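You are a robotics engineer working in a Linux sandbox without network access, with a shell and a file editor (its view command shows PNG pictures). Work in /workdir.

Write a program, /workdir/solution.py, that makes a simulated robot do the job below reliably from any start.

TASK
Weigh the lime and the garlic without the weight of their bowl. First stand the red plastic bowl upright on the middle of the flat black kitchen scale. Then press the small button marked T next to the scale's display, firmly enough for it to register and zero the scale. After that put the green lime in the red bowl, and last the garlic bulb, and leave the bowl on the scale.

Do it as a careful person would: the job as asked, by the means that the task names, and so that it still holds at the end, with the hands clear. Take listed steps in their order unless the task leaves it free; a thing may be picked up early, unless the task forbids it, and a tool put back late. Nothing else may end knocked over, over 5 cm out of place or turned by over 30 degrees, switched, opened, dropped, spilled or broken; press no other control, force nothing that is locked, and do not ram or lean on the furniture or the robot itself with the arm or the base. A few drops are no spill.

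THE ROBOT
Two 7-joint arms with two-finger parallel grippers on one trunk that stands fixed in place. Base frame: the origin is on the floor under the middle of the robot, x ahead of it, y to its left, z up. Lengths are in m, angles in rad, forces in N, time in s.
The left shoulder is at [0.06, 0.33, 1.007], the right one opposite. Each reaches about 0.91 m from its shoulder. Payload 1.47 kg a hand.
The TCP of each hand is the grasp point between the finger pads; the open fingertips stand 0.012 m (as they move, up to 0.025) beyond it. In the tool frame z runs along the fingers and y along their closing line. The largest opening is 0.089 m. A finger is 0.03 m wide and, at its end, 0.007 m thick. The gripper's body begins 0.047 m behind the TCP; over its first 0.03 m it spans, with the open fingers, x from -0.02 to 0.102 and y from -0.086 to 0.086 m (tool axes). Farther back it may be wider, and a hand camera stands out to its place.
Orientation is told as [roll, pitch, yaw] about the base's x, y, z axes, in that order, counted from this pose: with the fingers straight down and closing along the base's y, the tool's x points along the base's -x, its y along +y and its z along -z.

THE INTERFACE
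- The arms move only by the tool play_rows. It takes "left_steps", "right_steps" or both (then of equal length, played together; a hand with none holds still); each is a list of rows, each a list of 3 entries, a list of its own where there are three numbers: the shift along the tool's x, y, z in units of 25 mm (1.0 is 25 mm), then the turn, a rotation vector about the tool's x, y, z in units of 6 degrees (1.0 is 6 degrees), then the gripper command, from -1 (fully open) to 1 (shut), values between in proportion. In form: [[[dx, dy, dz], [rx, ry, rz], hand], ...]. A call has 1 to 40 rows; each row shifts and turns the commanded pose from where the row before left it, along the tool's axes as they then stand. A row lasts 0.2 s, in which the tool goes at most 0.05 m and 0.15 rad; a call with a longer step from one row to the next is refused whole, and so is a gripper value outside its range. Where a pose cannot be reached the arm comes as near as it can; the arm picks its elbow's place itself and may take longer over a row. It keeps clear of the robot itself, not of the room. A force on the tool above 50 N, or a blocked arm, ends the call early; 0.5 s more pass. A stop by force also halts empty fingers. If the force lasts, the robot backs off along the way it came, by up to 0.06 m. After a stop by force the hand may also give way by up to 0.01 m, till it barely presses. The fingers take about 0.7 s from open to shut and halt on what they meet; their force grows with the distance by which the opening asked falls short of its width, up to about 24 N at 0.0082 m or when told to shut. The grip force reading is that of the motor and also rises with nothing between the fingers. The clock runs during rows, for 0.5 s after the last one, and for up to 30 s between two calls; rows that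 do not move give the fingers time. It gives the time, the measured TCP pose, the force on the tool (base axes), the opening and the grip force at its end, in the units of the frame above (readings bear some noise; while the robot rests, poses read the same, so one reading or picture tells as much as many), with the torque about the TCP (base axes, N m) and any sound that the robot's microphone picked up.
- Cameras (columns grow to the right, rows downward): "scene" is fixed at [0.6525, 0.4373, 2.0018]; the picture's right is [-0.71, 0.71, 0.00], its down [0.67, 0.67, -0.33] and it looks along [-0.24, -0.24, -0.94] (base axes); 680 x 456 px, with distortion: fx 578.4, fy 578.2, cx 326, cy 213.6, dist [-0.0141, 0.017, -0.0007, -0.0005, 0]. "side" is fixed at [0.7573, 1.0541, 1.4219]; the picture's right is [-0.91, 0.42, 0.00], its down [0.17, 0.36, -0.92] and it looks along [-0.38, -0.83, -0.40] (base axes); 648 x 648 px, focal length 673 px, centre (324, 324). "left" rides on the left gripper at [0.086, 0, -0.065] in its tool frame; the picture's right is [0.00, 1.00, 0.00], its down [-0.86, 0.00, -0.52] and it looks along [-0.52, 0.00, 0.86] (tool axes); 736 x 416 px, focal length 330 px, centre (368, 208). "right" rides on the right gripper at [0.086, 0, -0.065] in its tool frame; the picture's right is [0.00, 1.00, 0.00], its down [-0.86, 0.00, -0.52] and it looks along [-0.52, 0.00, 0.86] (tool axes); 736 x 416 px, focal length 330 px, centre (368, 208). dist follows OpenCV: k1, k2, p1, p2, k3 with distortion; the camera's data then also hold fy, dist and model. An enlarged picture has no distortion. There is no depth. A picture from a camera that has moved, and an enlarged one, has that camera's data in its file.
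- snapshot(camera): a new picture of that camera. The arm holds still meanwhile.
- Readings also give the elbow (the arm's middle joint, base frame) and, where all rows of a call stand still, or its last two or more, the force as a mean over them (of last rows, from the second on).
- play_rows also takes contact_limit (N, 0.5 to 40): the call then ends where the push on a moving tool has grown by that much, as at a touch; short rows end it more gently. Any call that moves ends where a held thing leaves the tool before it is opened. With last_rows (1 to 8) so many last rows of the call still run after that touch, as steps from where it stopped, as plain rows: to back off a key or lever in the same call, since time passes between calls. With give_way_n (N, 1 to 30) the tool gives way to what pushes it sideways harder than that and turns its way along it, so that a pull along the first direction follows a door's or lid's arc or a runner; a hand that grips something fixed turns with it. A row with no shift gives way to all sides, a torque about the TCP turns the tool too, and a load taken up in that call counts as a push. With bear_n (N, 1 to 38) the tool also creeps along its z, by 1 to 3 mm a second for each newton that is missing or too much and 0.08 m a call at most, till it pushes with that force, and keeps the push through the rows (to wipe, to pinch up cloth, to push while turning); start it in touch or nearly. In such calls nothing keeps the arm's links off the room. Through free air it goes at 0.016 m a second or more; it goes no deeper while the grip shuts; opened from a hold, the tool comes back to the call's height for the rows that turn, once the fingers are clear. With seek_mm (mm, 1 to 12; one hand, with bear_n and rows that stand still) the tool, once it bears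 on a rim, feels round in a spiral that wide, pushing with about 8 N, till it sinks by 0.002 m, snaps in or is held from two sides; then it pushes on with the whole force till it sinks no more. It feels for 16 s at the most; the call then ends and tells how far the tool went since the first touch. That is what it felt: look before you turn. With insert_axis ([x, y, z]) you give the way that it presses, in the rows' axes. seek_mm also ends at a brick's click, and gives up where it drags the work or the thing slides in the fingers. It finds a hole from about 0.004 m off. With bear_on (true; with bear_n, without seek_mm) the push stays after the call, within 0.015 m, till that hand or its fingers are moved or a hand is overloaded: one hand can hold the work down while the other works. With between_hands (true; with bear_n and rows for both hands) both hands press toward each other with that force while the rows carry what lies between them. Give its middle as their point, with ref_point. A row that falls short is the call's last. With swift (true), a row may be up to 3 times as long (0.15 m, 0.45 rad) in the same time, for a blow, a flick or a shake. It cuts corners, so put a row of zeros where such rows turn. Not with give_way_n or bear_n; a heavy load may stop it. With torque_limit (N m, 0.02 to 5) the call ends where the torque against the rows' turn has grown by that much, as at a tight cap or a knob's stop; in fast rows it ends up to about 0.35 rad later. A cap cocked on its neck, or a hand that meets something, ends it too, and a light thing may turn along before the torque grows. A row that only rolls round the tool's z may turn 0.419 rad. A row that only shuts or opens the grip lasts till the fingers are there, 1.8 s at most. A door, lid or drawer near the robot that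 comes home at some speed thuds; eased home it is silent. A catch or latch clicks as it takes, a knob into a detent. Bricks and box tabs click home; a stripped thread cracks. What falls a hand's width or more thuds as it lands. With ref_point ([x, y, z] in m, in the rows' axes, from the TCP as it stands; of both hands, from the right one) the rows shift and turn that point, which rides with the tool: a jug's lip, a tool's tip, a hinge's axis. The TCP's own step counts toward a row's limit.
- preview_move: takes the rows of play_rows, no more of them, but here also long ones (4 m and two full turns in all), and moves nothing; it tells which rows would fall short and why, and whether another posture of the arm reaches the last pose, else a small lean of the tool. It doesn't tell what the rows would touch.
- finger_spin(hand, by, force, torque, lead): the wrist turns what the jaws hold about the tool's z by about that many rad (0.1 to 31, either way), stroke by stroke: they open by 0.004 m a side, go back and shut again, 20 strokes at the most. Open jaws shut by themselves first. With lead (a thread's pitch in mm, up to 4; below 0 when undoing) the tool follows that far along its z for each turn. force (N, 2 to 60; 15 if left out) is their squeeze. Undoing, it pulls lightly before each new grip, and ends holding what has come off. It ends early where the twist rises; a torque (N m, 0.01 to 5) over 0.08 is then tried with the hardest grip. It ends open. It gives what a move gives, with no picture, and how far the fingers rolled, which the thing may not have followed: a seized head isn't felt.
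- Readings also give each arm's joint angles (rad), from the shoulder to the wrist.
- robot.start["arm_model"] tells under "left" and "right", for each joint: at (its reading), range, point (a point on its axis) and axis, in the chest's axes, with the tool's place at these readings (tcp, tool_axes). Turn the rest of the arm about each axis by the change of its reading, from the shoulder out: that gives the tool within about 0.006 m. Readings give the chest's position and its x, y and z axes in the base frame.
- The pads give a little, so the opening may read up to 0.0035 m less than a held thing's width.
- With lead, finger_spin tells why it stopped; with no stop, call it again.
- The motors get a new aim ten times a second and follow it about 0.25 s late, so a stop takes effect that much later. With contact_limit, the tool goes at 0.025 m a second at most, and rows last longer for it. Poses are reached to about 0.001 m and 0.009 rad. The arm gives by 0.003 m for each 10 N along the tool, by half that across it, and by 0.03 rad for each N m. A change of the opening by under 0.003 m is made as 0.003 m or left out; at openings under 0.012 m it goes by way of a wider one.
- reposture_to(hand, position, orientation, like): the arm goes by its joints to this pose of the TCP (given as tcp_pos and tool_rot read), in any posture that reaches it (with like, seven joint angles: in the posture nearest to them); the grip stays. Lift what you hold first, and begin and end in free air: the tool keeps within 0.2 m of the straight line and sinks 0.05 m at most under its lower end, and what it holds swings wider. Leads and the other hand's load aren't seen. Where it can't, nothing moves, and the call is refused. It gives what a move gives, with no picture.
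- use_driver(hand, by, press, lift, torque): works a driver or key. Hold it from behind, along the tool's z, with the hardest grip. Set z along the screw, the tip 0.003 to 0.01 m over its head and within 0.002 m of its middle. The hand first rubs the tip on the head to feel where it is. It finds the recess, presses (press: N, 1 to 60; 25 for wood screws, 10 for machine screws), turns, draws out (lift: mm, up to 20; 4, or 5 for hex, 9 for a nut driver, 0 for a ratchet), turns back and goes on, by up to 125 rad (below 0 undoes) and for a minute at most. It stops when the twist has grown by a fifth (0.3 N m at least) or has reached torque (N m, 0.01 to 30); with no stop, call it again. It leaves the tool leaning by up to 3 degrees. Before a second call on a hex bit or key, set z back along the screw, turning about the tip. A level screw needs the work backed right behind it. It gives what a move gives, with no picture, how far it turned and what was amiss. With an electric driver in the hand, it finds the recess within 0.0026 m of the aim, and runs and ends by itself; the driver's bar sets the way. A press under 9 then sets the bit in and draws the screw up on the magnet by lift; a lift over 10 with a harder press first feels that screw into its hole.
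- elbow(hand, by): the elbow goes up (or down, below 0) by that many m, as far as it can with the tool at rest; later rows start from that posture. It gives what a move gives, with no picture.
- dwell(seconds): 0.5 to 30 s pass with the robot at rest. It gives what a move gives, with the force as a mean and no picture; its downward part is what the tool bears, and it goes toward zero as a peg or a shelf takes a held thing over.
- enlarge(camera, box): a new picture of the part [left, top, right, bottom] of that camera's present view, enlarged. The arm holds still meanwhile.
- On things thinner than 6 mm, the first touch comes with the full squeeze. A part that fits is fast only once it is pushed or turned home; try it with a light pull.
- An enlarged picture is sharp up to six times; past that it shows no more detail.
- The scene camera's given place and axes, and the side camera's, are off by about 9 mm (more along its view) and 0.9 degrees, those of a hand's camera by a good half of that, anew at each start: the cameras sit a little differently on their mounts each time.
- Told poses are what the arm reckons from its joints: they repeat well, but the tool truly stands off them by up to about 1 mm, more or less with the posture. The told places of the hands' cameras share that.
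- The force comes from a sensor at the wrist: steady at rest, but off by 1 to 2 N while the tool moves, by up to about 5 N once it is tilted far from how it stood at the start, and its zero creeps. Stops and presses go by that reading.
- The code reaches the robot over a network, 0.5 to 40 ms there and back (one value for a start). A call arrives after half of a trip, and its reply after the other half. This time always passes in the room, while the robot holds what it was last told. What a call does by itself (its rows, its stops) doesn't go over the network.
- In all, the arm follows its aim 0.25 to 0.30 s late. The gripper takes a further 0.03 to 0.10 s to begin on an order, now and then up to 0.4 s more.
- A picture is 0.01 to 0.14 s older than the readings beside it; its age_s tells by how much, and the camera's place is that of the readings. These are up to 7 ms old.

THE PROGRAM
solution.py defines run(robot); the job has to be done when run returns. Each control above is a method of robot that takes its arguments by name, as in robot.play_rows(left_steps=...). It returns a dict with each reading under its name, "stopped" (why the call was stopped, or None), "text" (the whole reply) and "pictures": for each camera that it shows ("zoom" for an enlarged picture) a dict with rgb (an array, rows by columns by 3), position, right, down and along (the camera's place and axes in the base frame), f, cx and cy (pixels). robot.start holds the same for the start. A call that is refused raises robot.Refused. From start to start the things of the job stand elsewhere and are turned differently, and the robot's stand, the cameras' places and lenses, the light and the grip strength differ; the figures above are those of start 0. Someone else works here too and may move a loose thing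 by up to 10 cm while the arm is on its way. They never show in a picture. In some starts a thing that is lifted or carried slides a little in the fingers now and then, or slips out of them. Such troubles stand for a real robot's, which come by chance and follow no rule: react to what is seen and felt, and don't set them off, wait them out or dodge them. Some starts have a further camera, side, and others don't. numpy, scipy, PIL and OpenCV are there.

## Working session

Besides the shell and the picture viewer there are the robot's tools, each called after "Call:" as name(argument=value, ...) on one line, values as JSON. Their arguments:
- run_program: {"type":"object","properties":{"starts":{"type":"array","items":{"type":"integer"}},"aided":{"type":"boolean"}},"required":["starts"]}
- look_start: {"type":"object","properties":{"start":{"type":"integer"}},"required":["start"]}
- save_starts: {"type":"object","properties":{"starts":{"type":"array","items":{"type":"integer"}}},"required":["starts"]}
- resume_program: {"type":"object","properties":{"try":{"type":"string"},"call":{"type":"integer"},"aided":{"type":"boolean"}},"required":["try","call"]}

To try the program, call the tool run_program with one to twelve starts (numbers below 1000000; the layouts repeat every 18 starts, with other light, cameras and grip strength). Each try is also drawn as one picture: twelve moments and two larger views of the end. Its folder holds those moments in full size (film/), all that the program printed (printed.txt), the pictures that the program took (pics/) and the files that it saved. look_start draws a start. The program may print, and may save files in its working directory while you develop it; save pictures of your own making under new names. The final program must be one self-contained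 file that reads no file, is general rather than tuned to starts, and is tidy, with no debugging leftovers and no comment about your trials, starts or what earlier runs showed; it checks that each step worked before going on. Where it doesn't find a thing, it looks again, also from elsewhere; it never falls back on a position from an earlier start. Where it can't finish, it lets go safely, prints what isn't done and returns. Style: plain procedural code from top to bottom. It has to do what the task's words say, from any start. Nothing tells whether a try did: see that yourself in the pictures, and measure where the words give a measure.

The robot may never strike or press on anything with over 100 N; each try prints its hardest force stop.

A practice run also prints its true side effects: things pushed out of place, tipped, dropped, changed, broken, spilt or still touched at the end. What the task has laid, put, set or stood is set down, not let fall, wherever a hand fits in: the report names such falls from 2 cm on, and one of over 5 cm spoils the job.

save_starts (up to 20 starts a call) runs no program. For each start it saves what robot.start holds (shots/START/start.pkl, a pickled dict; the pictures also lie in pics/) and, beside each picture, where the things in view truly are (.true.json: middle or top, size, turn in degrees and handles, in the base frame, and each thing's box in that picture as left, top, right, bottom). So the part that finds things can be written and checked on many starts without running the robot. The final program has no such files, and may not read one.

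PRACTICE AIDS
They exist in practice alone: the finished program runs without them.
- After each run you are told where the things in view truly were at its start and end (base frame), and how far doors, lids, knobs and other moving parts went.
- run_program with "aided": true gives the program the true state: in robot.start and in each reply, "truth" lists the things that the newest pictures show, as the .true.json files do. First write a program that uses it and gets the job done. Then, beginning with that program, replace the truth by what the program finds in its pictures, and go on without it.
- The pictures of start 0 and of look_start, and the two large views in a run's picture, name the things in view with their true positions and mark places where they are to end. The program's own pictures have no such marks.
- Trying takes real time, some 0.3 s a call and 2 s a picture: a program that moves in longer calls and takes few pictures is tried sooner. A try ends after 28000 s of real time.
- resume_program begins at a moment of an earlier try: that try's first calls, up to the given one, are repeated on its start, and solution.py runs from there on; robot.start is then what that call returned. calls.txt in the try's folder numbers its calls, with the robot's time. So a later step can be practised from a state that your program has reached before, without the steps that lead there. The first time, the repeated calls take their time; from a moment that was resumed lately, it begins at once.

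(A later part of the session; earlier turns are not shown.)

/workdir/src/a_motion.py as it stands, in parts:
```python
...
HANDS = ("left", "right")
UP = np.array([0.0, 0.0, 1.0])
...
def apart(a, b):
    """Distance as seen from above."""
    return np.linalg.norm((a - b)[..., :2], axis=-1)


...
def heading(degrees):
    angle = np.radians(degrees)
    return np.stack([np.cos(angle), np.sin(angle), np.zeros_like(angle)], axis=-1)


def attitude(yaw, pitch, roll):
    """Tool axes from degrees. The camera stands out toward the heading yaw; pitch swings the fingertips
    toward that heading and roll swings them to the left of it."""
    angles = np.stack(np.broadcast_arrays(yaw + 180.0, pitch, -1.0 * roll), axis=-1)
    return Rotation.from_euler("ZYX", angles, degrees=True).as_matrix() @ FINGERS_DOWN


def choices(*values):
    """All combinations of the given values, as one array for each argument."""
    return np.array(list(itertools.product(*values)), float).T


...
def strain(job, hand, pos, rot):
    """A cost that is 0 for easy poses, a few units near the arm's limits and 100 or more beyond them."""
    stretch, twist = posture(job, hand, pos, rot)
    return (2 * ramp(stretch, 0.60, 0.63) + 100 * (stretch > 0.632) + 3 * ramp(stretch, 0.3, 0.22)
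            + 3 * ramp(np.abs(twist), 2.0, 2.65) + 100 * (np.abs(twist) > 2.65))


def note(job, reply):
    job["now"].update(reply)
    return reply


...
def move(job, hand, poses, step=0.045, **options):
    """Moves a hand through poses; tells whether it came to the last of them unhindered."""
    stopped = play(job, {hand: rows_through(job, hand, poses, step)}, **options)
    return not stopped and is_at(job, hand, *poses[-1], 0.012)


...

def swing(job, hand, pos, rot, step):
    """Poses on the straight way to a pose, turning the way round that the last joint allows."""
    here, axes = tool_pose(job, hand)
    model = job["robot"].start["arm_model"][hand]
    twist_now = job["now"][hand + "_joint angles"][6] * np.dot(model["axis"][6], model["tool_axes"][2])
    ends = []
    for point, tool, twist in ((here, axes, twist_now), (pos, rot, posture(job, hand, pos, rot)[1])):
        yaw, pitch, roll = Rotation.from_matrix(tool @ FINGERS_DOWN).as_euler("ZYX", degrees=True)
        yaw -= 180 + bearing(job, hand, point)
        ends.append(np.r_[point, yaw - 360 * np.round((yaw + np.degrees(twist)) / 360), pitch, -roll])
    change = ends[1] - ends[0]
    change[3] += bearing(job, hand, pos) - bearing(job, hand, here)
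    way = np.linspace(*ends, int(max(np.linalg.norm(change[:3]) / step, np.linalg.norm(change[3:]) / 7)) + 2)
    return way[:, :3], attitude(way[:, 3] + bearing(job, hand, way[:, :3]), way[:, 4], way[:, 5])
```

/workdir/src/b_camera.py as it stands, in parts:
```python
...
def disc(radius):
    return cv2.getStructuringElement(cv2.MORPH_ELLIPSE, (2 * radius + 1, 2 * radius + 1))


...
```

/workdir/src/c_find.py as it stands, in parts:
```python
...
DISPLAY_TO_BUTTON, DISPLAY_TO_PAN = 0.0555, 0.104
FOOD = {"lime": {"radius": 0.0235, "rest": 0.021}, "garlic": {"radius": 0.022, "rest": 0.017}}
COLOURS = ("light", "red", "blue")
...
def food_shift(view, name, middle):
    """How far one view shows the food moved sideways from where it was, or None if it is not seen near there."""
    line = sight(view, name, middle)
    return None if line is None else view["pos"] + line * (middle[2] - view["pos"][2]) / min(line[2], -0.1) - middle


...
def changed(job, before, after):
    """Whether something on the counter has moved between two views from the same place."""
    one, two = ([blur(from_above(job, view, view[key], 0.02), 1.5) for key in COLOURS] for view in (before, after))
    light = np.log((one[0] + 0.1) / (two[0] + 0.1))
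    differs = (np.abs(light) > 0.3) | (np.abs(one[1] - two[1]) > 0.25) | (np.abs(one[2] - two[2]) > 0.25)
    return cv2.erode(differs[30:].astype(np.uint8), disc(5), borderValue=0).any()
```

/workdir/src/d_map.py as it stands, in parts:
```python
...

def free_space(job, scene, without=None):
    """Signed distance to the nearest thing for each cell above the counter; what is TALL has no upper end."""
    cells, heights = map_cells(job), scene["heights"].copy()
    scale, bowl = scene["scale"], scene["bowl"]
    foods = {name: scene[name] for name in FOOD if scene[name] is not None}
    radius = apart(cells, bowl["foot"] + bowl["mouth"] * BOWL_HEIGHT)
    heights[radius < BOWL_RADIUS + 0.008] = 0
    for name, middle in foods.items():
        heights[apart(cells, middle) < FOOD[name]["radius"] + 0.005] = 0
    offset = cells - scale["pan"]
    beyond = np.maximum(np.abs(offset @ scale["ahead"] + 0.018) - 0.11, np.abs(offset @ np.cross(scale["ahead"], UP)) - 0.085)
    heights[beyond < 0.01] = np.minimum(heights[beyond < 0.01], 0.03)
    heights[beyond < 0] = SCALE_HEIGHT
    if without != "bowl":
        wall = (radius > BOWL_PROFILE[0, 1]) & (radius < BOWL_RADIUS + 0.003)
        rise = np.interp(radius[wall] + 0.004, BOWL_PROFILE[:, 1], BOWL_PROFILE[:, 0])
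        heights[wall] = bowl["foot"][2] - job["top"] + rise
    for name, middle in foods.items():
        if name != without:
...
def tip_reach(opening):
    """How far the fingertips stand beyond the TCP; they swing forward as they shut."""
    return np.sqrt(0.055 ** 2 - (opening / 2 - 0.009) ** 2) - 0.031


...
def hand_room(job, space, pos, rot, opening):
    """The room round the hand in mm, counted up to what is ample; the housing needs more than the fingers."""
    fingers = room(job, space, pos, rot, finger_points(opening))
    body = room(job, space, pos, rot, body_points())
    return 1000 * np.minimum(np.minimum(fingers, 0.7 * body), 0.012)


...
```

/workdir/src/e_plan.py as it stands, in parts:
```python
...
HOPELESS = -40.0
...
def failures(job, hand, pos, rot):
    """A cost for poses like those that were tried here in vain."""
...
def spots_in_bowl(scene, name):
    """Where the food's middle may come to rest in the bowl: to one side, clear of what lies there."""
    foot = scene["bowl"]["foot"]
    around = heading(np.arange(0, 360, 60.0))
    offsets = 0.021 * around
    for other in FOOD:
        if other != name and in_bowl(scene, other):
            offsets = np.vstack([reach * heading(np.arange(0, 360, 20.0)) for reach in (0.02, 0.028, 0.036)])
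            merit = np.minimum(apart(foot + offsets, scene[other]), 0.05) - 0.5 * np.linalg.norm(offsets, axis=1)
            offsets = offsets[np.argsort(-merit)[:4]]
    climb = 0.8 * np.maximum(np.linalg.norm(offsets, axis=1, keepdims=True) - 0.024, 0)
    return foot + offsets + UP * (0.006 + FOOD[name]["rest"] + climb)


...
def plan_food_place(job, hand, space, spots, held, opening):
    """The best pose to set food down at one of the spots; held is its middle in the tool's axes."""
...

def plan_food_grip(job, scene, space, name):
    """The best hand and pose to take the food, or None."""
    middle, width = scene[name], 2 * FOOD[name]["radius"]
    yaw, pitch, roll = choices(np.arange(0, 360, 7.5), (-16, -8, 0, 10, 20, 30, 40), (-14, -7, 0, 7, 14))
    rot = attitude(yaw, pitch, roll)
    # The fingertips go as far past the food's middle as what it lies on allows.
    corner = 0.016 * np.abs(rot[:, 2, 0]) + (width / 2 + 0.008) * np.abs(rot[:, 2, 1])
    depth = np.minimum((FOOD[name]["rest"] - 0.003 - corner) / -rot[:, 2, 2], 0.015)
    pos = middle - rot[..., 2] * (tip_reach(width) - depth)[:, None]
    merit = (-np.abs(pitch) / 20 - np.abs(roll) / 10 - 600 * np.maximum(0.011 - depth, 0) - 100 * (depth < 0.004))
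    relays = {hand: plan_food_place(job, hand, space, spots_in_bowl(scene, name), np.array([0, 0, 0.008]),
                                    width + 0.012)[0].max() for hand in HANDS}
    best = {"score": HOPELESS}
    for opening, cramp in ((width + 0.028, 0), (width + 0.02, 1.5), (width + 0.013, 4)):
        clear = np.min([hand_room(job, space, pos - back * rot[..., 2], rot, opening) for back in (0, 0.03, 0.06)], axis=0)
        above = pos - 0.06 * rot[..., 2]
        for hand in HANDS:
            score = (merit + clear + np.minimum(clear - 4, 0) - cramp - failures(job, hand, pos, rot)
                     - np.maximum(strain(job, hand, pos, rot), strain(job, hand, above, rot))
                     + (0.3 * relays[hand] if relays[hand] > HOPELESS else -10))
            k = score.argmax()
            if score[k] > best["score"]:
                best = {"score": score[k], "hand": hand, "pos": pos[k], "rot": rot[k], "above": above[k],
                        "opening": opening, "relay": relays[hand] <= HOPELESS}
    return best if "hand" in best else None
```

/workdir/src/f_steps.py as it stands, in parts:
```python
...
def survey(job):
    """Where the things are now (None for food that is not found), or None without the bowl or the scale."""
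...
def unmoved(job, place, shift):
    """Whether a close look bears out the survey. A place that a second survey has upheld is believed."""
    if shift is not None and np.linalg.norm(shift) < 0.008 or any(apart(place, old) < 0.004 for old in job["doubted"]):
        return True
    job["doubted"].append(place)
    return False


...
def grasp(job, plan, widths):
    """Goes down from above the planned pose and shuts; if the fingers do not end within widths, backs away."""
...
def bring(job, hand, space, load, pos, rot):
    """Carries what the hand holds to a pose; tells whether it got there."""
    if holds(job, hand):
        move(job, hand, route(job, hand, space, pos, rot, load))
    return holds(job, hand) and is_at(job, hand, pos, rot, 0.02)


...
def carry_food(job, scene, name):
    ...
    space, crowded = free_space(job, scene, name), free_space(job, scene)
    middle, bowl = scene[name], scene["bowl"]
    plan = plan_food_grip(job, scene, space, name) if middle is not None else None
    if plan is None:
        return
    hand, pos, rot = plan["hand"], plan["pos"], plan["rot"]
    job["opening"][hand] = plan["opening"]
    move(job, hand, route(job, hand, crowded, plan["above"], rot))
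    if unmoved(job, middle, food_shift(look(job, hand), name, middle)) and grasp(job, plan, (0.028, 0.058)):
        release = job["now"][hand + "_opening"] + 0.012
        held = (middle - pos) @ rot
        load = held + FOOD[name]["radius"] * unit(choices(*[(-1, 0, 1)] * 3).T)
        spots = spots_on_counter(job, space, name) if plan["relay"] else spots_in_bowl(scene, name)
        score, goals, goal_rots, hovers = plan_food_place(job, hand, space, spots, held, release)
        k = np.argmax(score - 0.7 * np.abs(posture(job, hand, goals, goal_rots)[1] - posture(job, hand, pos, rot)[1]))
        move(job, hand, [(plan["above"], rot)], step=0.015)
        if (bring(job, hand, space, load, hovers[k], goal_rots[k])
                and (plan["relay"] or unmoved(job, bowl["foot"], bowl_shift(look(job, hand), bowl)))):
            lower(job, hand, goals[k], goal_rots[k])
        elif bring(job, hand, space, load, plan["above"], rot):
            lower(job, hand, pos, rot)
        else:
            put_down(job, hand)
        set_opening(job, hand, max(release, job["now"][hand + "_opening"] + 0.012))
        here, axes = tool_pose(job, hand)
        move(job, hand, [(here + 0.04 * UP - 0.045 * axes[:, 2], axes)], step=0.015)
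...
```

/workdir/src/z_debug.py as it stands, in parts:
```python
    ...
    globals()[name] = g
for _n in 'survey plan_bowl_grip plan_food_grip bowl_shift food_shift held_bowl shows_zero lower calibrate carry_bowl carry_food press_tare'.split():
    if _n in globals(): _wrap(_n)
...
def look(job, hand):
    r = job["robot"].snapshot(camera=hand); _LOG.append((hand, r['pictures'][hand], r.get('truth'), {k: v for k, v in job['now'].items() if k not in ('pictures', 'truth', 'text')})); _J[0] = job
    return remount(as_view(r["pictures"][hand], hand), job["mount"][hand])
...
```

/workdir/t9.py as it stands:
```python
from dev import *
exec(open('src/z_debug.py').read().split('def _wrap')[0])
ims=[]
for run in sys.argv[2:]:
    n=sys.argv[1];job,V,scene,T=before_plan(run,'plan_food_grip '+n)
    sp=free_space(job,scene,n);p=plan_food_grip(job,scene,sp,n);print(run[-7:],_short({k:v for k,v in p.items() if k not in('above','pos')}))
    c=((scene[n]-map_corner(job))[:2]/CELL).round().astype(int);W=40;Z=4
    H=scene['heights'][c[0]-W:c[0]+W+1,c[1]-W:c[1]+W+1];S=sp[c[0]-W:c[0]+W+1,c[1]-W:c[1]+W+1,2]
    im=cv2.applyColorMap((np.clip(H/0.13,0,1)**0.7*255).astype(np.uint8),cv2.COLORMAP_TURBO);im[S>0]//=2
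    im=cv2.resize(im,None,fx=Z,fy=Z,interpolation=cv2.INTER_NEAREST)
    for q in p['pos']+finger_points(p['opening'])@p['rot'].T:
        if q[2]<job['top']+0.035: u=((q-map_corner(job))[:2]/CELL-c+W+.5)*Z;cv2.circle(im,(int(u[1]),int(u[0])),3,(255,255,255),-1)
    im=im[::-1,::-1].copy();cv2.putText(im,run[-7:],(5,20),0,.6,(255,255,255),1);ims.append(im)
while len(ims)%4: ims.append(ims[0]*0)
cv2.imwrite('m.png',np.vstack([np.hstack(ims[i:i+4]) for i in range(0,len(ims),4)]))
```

View /workdir/m.png

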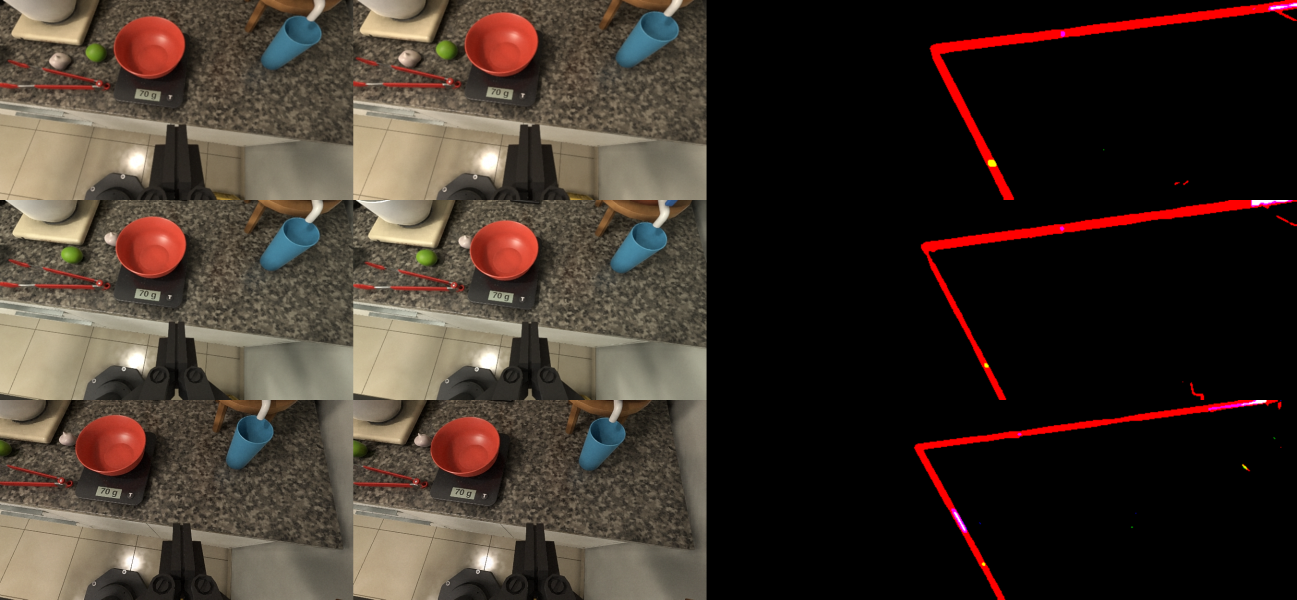

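```bash
cd /workdir && python3 - <<'E'
p='src/c_find.py';s=open(p).read()
s=s.replace('''    return cv2.erode(differs[30:]''','''    differs &= np.minimum(one[0], two[0]) > 0
    return cv2.erode(differs[30:]''')
open(p,'w').write(s)
p='src/d_map.py';s=open(p).read()
s=s.replace('''

def free_space(''','''

def bridged(heights):
    """Joins thin things across short gaps, where bright steel mirrors the counter and passes for it."""
    solid = (heights > 0.012).astype(np.uint8)
    thin = solid - cv2.morphologyEx(solid, cv2.MORPH_OPEN, disc(4))
    rows, columns = np.mgrid[-14:15, -14:15]
    for x, y, _ in heading(np.arange(0, 180, 5.0)):
        line = np.abs(rows * y - columns * x) <= 0.5
        short, long = ((line & (np.hypot(rows, columns) < half)).astype(np.uint8) for half in (7.5, 14.5))
        joined = cv2.morphologyEx(cv2.morphologyEx(thin, cv2.MORPH_OPEN, short), cv2.MORPH_CLOSE, long)
        heights = np.maximum(heights, 0.028 * joined)
    return heights


def free_space(''')
s=s.replace('''    offset = cells - scale["pan"]
''','''    heights = bridged(heights)
    offset = cells - scale["pan"]
''')
open(p,'w').write(s)
p='src/e_plan.py';s=open(p).read()
a=s.index('def plan_food_grip')
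s=s[:a]+'''def plan_food_grip(job, scene, space, name):
    """The best hand and pose to take the food, or None. The fingers need room both open and shut."""
    middle, width = scene[name], 2 * FOOD[name]["radius"]
    yaw, pitch, roll, aside = choices(np.arange(0, 360, 7.5), (-16, -8, 0, 10, 20, 30, 40), (-14, -7, 0, 7, 14),
                                      (-0.004, 0, 0.004))
    rot = attitude(yaw, pitch, roll)
    # The fingertips go as far past the food's middle as what it lies on allows.
    corner = 0.016 * np.abs(rot[:, 2, 0]) + (width / 2 + 0.008) * np.abs(rot[:, 2, 1]) - aside * rot[:, 2, 0]
    depth = np.minimum((FOOD[name]["rest"] - 0.003 - corner) / -rot[:, 2, 2], 0.015)
    pos = middle + rot[..., 0] * aside[:, None] - rot[..., 2] * (tip_reach(width) - depth)[:, None]
    above = pos - 0.06 * rot[..., 2]
    merit = (-np.abs(pitch) / 20 - np.abs(roll) / 10 - 400 * np.abs(aside)
             - 600 * np.maximum(0.011 - depth, 0) - 100 * (depth < 0.004))
    merits, relays = {}, {}
    for hand in HANDS:
        placing = plan_food_place(job, hand, space, spots_in_bowl(scene, name), 0.008 * UP, width + 0.012)[0].max()
        relays[hand] = placing <= HOPELESS
        merits[hand] = (merit - np.maximum(strain(job, hand, pos, rot), strain(job, hand, above, rot))
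                        - failures(job, hand, pos, rot) + (-10 if relays[hand] else 0.3 * placing))
    shut = hand_room(job, space, pos, rot, width)
    best = {"score": HOPELESS}
    for opening, cramp in ((width + 0.028, 0), (width + 0.02, 1.5), (width + 0.013, 4)):
        clear = np.min([hand_room(job, space, pos - back * rot[..., 2], rot, opening) for back in (0, 0.03, 0.06)], axis=0)
        for hand in HANDS:
            score = merits[hand] + 0.6 * clear + 0.4 * shut + 2 * np.minimum(np.minimum(clear, shut) - 5, 0) - cramp
            k = score.argmax()
            if score[k] > best["score"]:
                best = {"score": score[k], "hand": hand, "pos": pos[k], "rot": rot[k], "above": above[k],
                        "opening": opening, "relay": relays[hand]}
    return best if "hand" in best else None
'''
s=s.replace('''for reach in (0.02, 0.028, 0.036)])''','''for reach in (0.018, 0.023, 0.028, 0.035)])''').replace("scene[other]), 0.05) - 0.5","scene[other]), 0.046) - 0.5")
open(p,'w').write(s)
p='src/f_steps.py';s=open(p).read()
s=s.replace('''    """Whether a close look bears out the survey. A place that a second survey has upheld is believed."""
    if shift is not None and np.linalg.norm(shift) < 0.008 or any(apart(place, old) < 0.004 for old in job["doubted"]):
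        return True
    job["doubted"].append(place)
    return False
''','''    """Whether a close look bears out the survey. An unclear look is overruled once a new survey upholds the place."""
    upheld = any(apart(place, old) < 0.004 for old in job["doubted"])
    if upheld if shift is None else np.linalg.norm(shift) < (0.016 if upheld else 0.008):
        return True
    job["doubted"].append(place)
    return False
''')
open(p,'w').write(s)
E
sed -i 's/im\[S>0\]\/\/=2/im[S>0]\/\/=2;im[(S<0)\&(H<0.007)]=(255,0,255)/; s/^    c=((scene/    ts=free_space(job,{**scene,"heights":np.minimum(true_heights(job,T,["plastic bowl","lime","garlic bulb"]),TALL)},n);print("      true",*[room(job,ts,p["pos"],p["rot"],x).round(3) for x in (finger_points(p["opening"]),finger_points(.046),body_points())])\n    c=((scene/' t9.py; python3 t9.py lime runs/007*
```

```text
_start0 {score:-0.8271, hand:right, rot:ypr(172,-16,0), opening:0.075, relay:False}
      true 0.012 0.013 0.028
start10 {score:-0.4926, hand:right, rot:ypr(-23,30,7), opening:0.075, relay:False}
      true 0.006 0.006 0.006
start13 {score:5.223, hand:right, rot:ypr(180,-8,-14), opening:0.075, relay:False}
      true 0.016 0.008 0.024
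_start3 {score:12.97, hand:right, rot:ypr(98,0,0), opening:0.075, relay:False}
      true 0.032 0.034 0.035
_start4 {score:11.85, hand:right, rot:ypr(-7,20,0), opening:0.075, relay:False}
      true 0.012 0.01 0.02
_start5 {score:8.474, hand:right, rot:ypr(172,-16,-7), opening:0.075, relay:False}
      true 0.012 0.012 0.022
_start6 {score:1.132, hand:left, rot:ypr(-120,20,14), opening:0.075, relay:False}
      true 0.01 0.01 0.01
_start7 {score:2.871, hand:right, rot:ypr(158,0,-14), opening:0.075, relay:False}
      true 0.006 0.01 0.012
```

View /workdir/m.png

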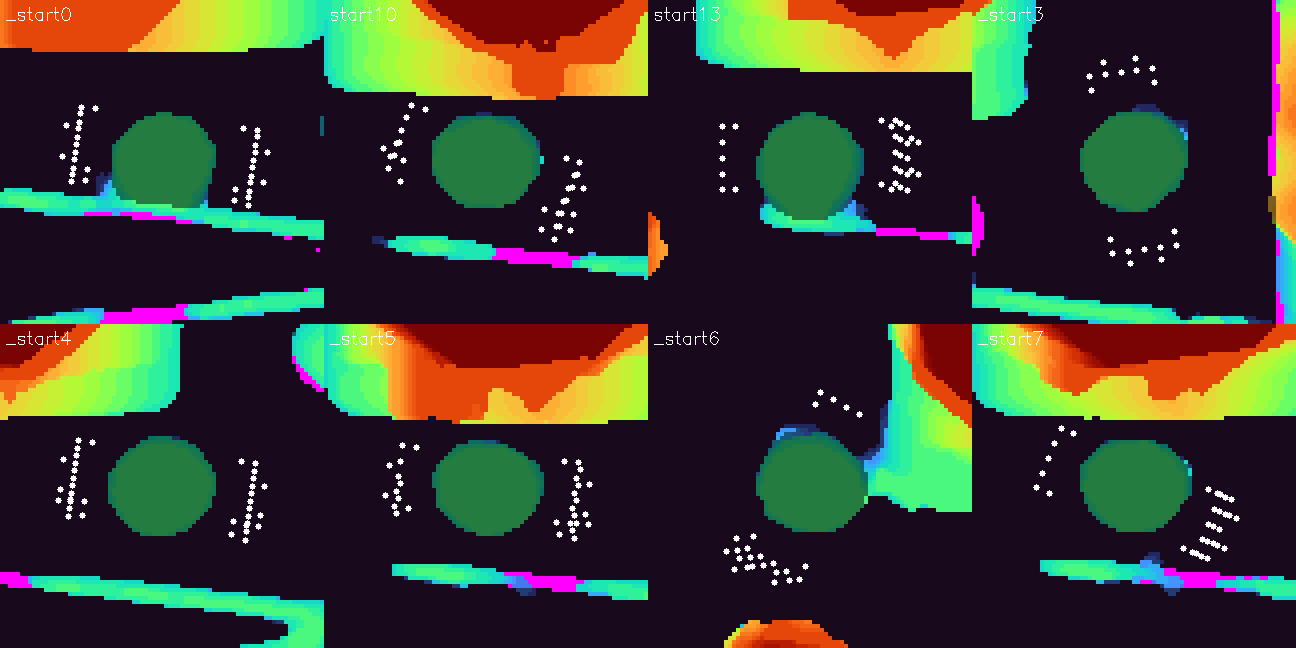

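```bash
cd /workdir && python3 - <<'E'
p='src/d_map.py';s=open(p).read()
s=s.replace('''        heights[apart(cells, middle) < FOOD[name]["radius"] + 0.005] = 0
''','''        beside = apart(cells, middle) - FOOD[name]["radius"]
        heights[(beside < 0.005) | (beside < 0.011) & (heights < 0.014)] = 0
        labels, _ = ndimage.label(heights)
        heights[~np.isin(labels, labels[beside > 0.011])] = 0
''')
open(p,'w').write(s)
p='src/f_steps.py';s=open(p).read()
s=s.replace('''    if unmoved(job, middle, food_shift(look(job, hand), name, middle)) and grasp(job, plan, (0.028, 0.058)):
''','''    empty = borne(job, hand)
    if unmoved(job, middle, food_shift(look(job, hand), name, middle)) and grasp(job, plan, (0.028, 0.058)):
''')
s=s.replace('''        if (bring(job, hand, space, load, hovers[k], goal_rots[k])
''','''        if borne(job, hand) - empty > FOOD[name]["weight"] + 0.55:
            # Something else has been caught along with the food.
            job["failed"].append((hand, pos, rot))
            move(job, hand, [(pos, rot)], step=0.005, contact_limit=5)
        elif (bring(job, hand, space, load, hovers[k], goal_rots[k])
''')
s=s.replace('''                and (plan["relay"] or unmoved''','''              and (plan["relay"] or unmoved''')
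open(p,'w').write(s)
p='src/a_motion.py';s=open(p).read()
s=s.replace('''

def swing(''','''

def borne(job, hand):
    """The downward force on the resting tool."""
    return -note(job, job["robot"].dwell(seconds=0.7))[hand + "_contact_force"][2]


def swing(''')
open(p,'w').write(s)
p='src/c_find.py';s=open(p).read()
s=s.replace('''FOOD = {"lime": {"radius": 0.0235, "rest": 0.021}, "garlic": {"radius": 0.022, "rest": 0.017}}''','''FOOD = {"lime": {"radius": 0.0235, "rest": 0.021, "weight": 0.7},
        "garlic": {"radius": 0.022, "rest": 0.017, "weight": 0.4}}''')
open(p,'w').write(s)
p='src/z_debug.py';s=open(p).read()
s=s.replace("held_bowl shows_zero lower","borne shows_zero")
open(p,'w').write(s)
E
python3 t9.py lime runs/007* runs/006_start[12]; python3 t9.py garlic runs/007_start[1-9]*; sh build.sh
```

```text
_start0 {score:-0.8271, hand:right, rot:ypr(172,-16,0), opening:0.075, relay:False}
      true 0.012 0.013 0.028
start10 {score:8.25, hand:right, rot:ypr(0,40,0), opening:0.075, relay:False}
      true 0.01 0.011 0.024
start13 {score:5.223, hand:right, rot:ypr(180,-8,-14), opening:0.075, relay:False}
      true 0.016 0.008 0.024
_start3 {score:12.97, hand:right, rot:ypr(90,0,0), opening:0.075, relay:False}
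      true 0.038 0.038 0.032
_start4 {score:11.85, hand:right, rot:ypr(-7,20,0), opening:0.075, relay:False}
      true 0.012 0.01 0.02
_start5 {score:8.474, hand:right, rot:ypr(172,-16,-7), opening:0.075, relay:False}
      true 0.012 0.012 0.022
_start6 {score:6.814, hand:left, rot:ypr(120,0,0), opening:0.075, relay:False}
      true 0.007 0.01 0.012
_start7 {score:9.987, hand:right, rot:ypr(172,-16,-7), opening:0.075, relay:False}
      true 0.012 0.012 0.022
_start1 {score:7.884, hand:right, rot:ypr(172,-16,0), opening:0.075, relay:False}
      true 0.018 0.019 0.027
_start2 {score:8.002, hand:right, rot:ypr(0,40,0), opening:0.075, relay:False}
      true 0.012 0.01 0.02
start10 {score:2.144, hand:right, rot:ypr(120,-16,-7), opening:0.072, relay:False}
      true 0.012 0.017 0.016
start13 {score:11.38, hand:right, rot:ypr(-30,0,0), opening:0.072, relay:False}
      true 0.012 0.018 0.051
_start3 {score:7.537, hand:right, rot:ypr(165,0,0), opening:0.072, relay:False}
      true 0.02 0.022 0.025
_start4 {score:11.36, hand:right, rot:ypr(112,-8,0), opening:0.072, relay:False}
      true 0.016 0.018 0.017
_start5 {score:7.404, hand:right, rot:ypr(98,0,-7), opening:0.072, relay:False}
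      true 0.022 0.024 0.018
_start6 {score:9.193, hand:right, rot:ypr(105,0,-7), opening:0.072, relay:False}
      true 0.012 0.014 0.028
_start7 {score:11.43, hand:right, rot:ypr(105,0,-7), opening:0.072, relay:False}
      true 0.02 0.022 0.028
```

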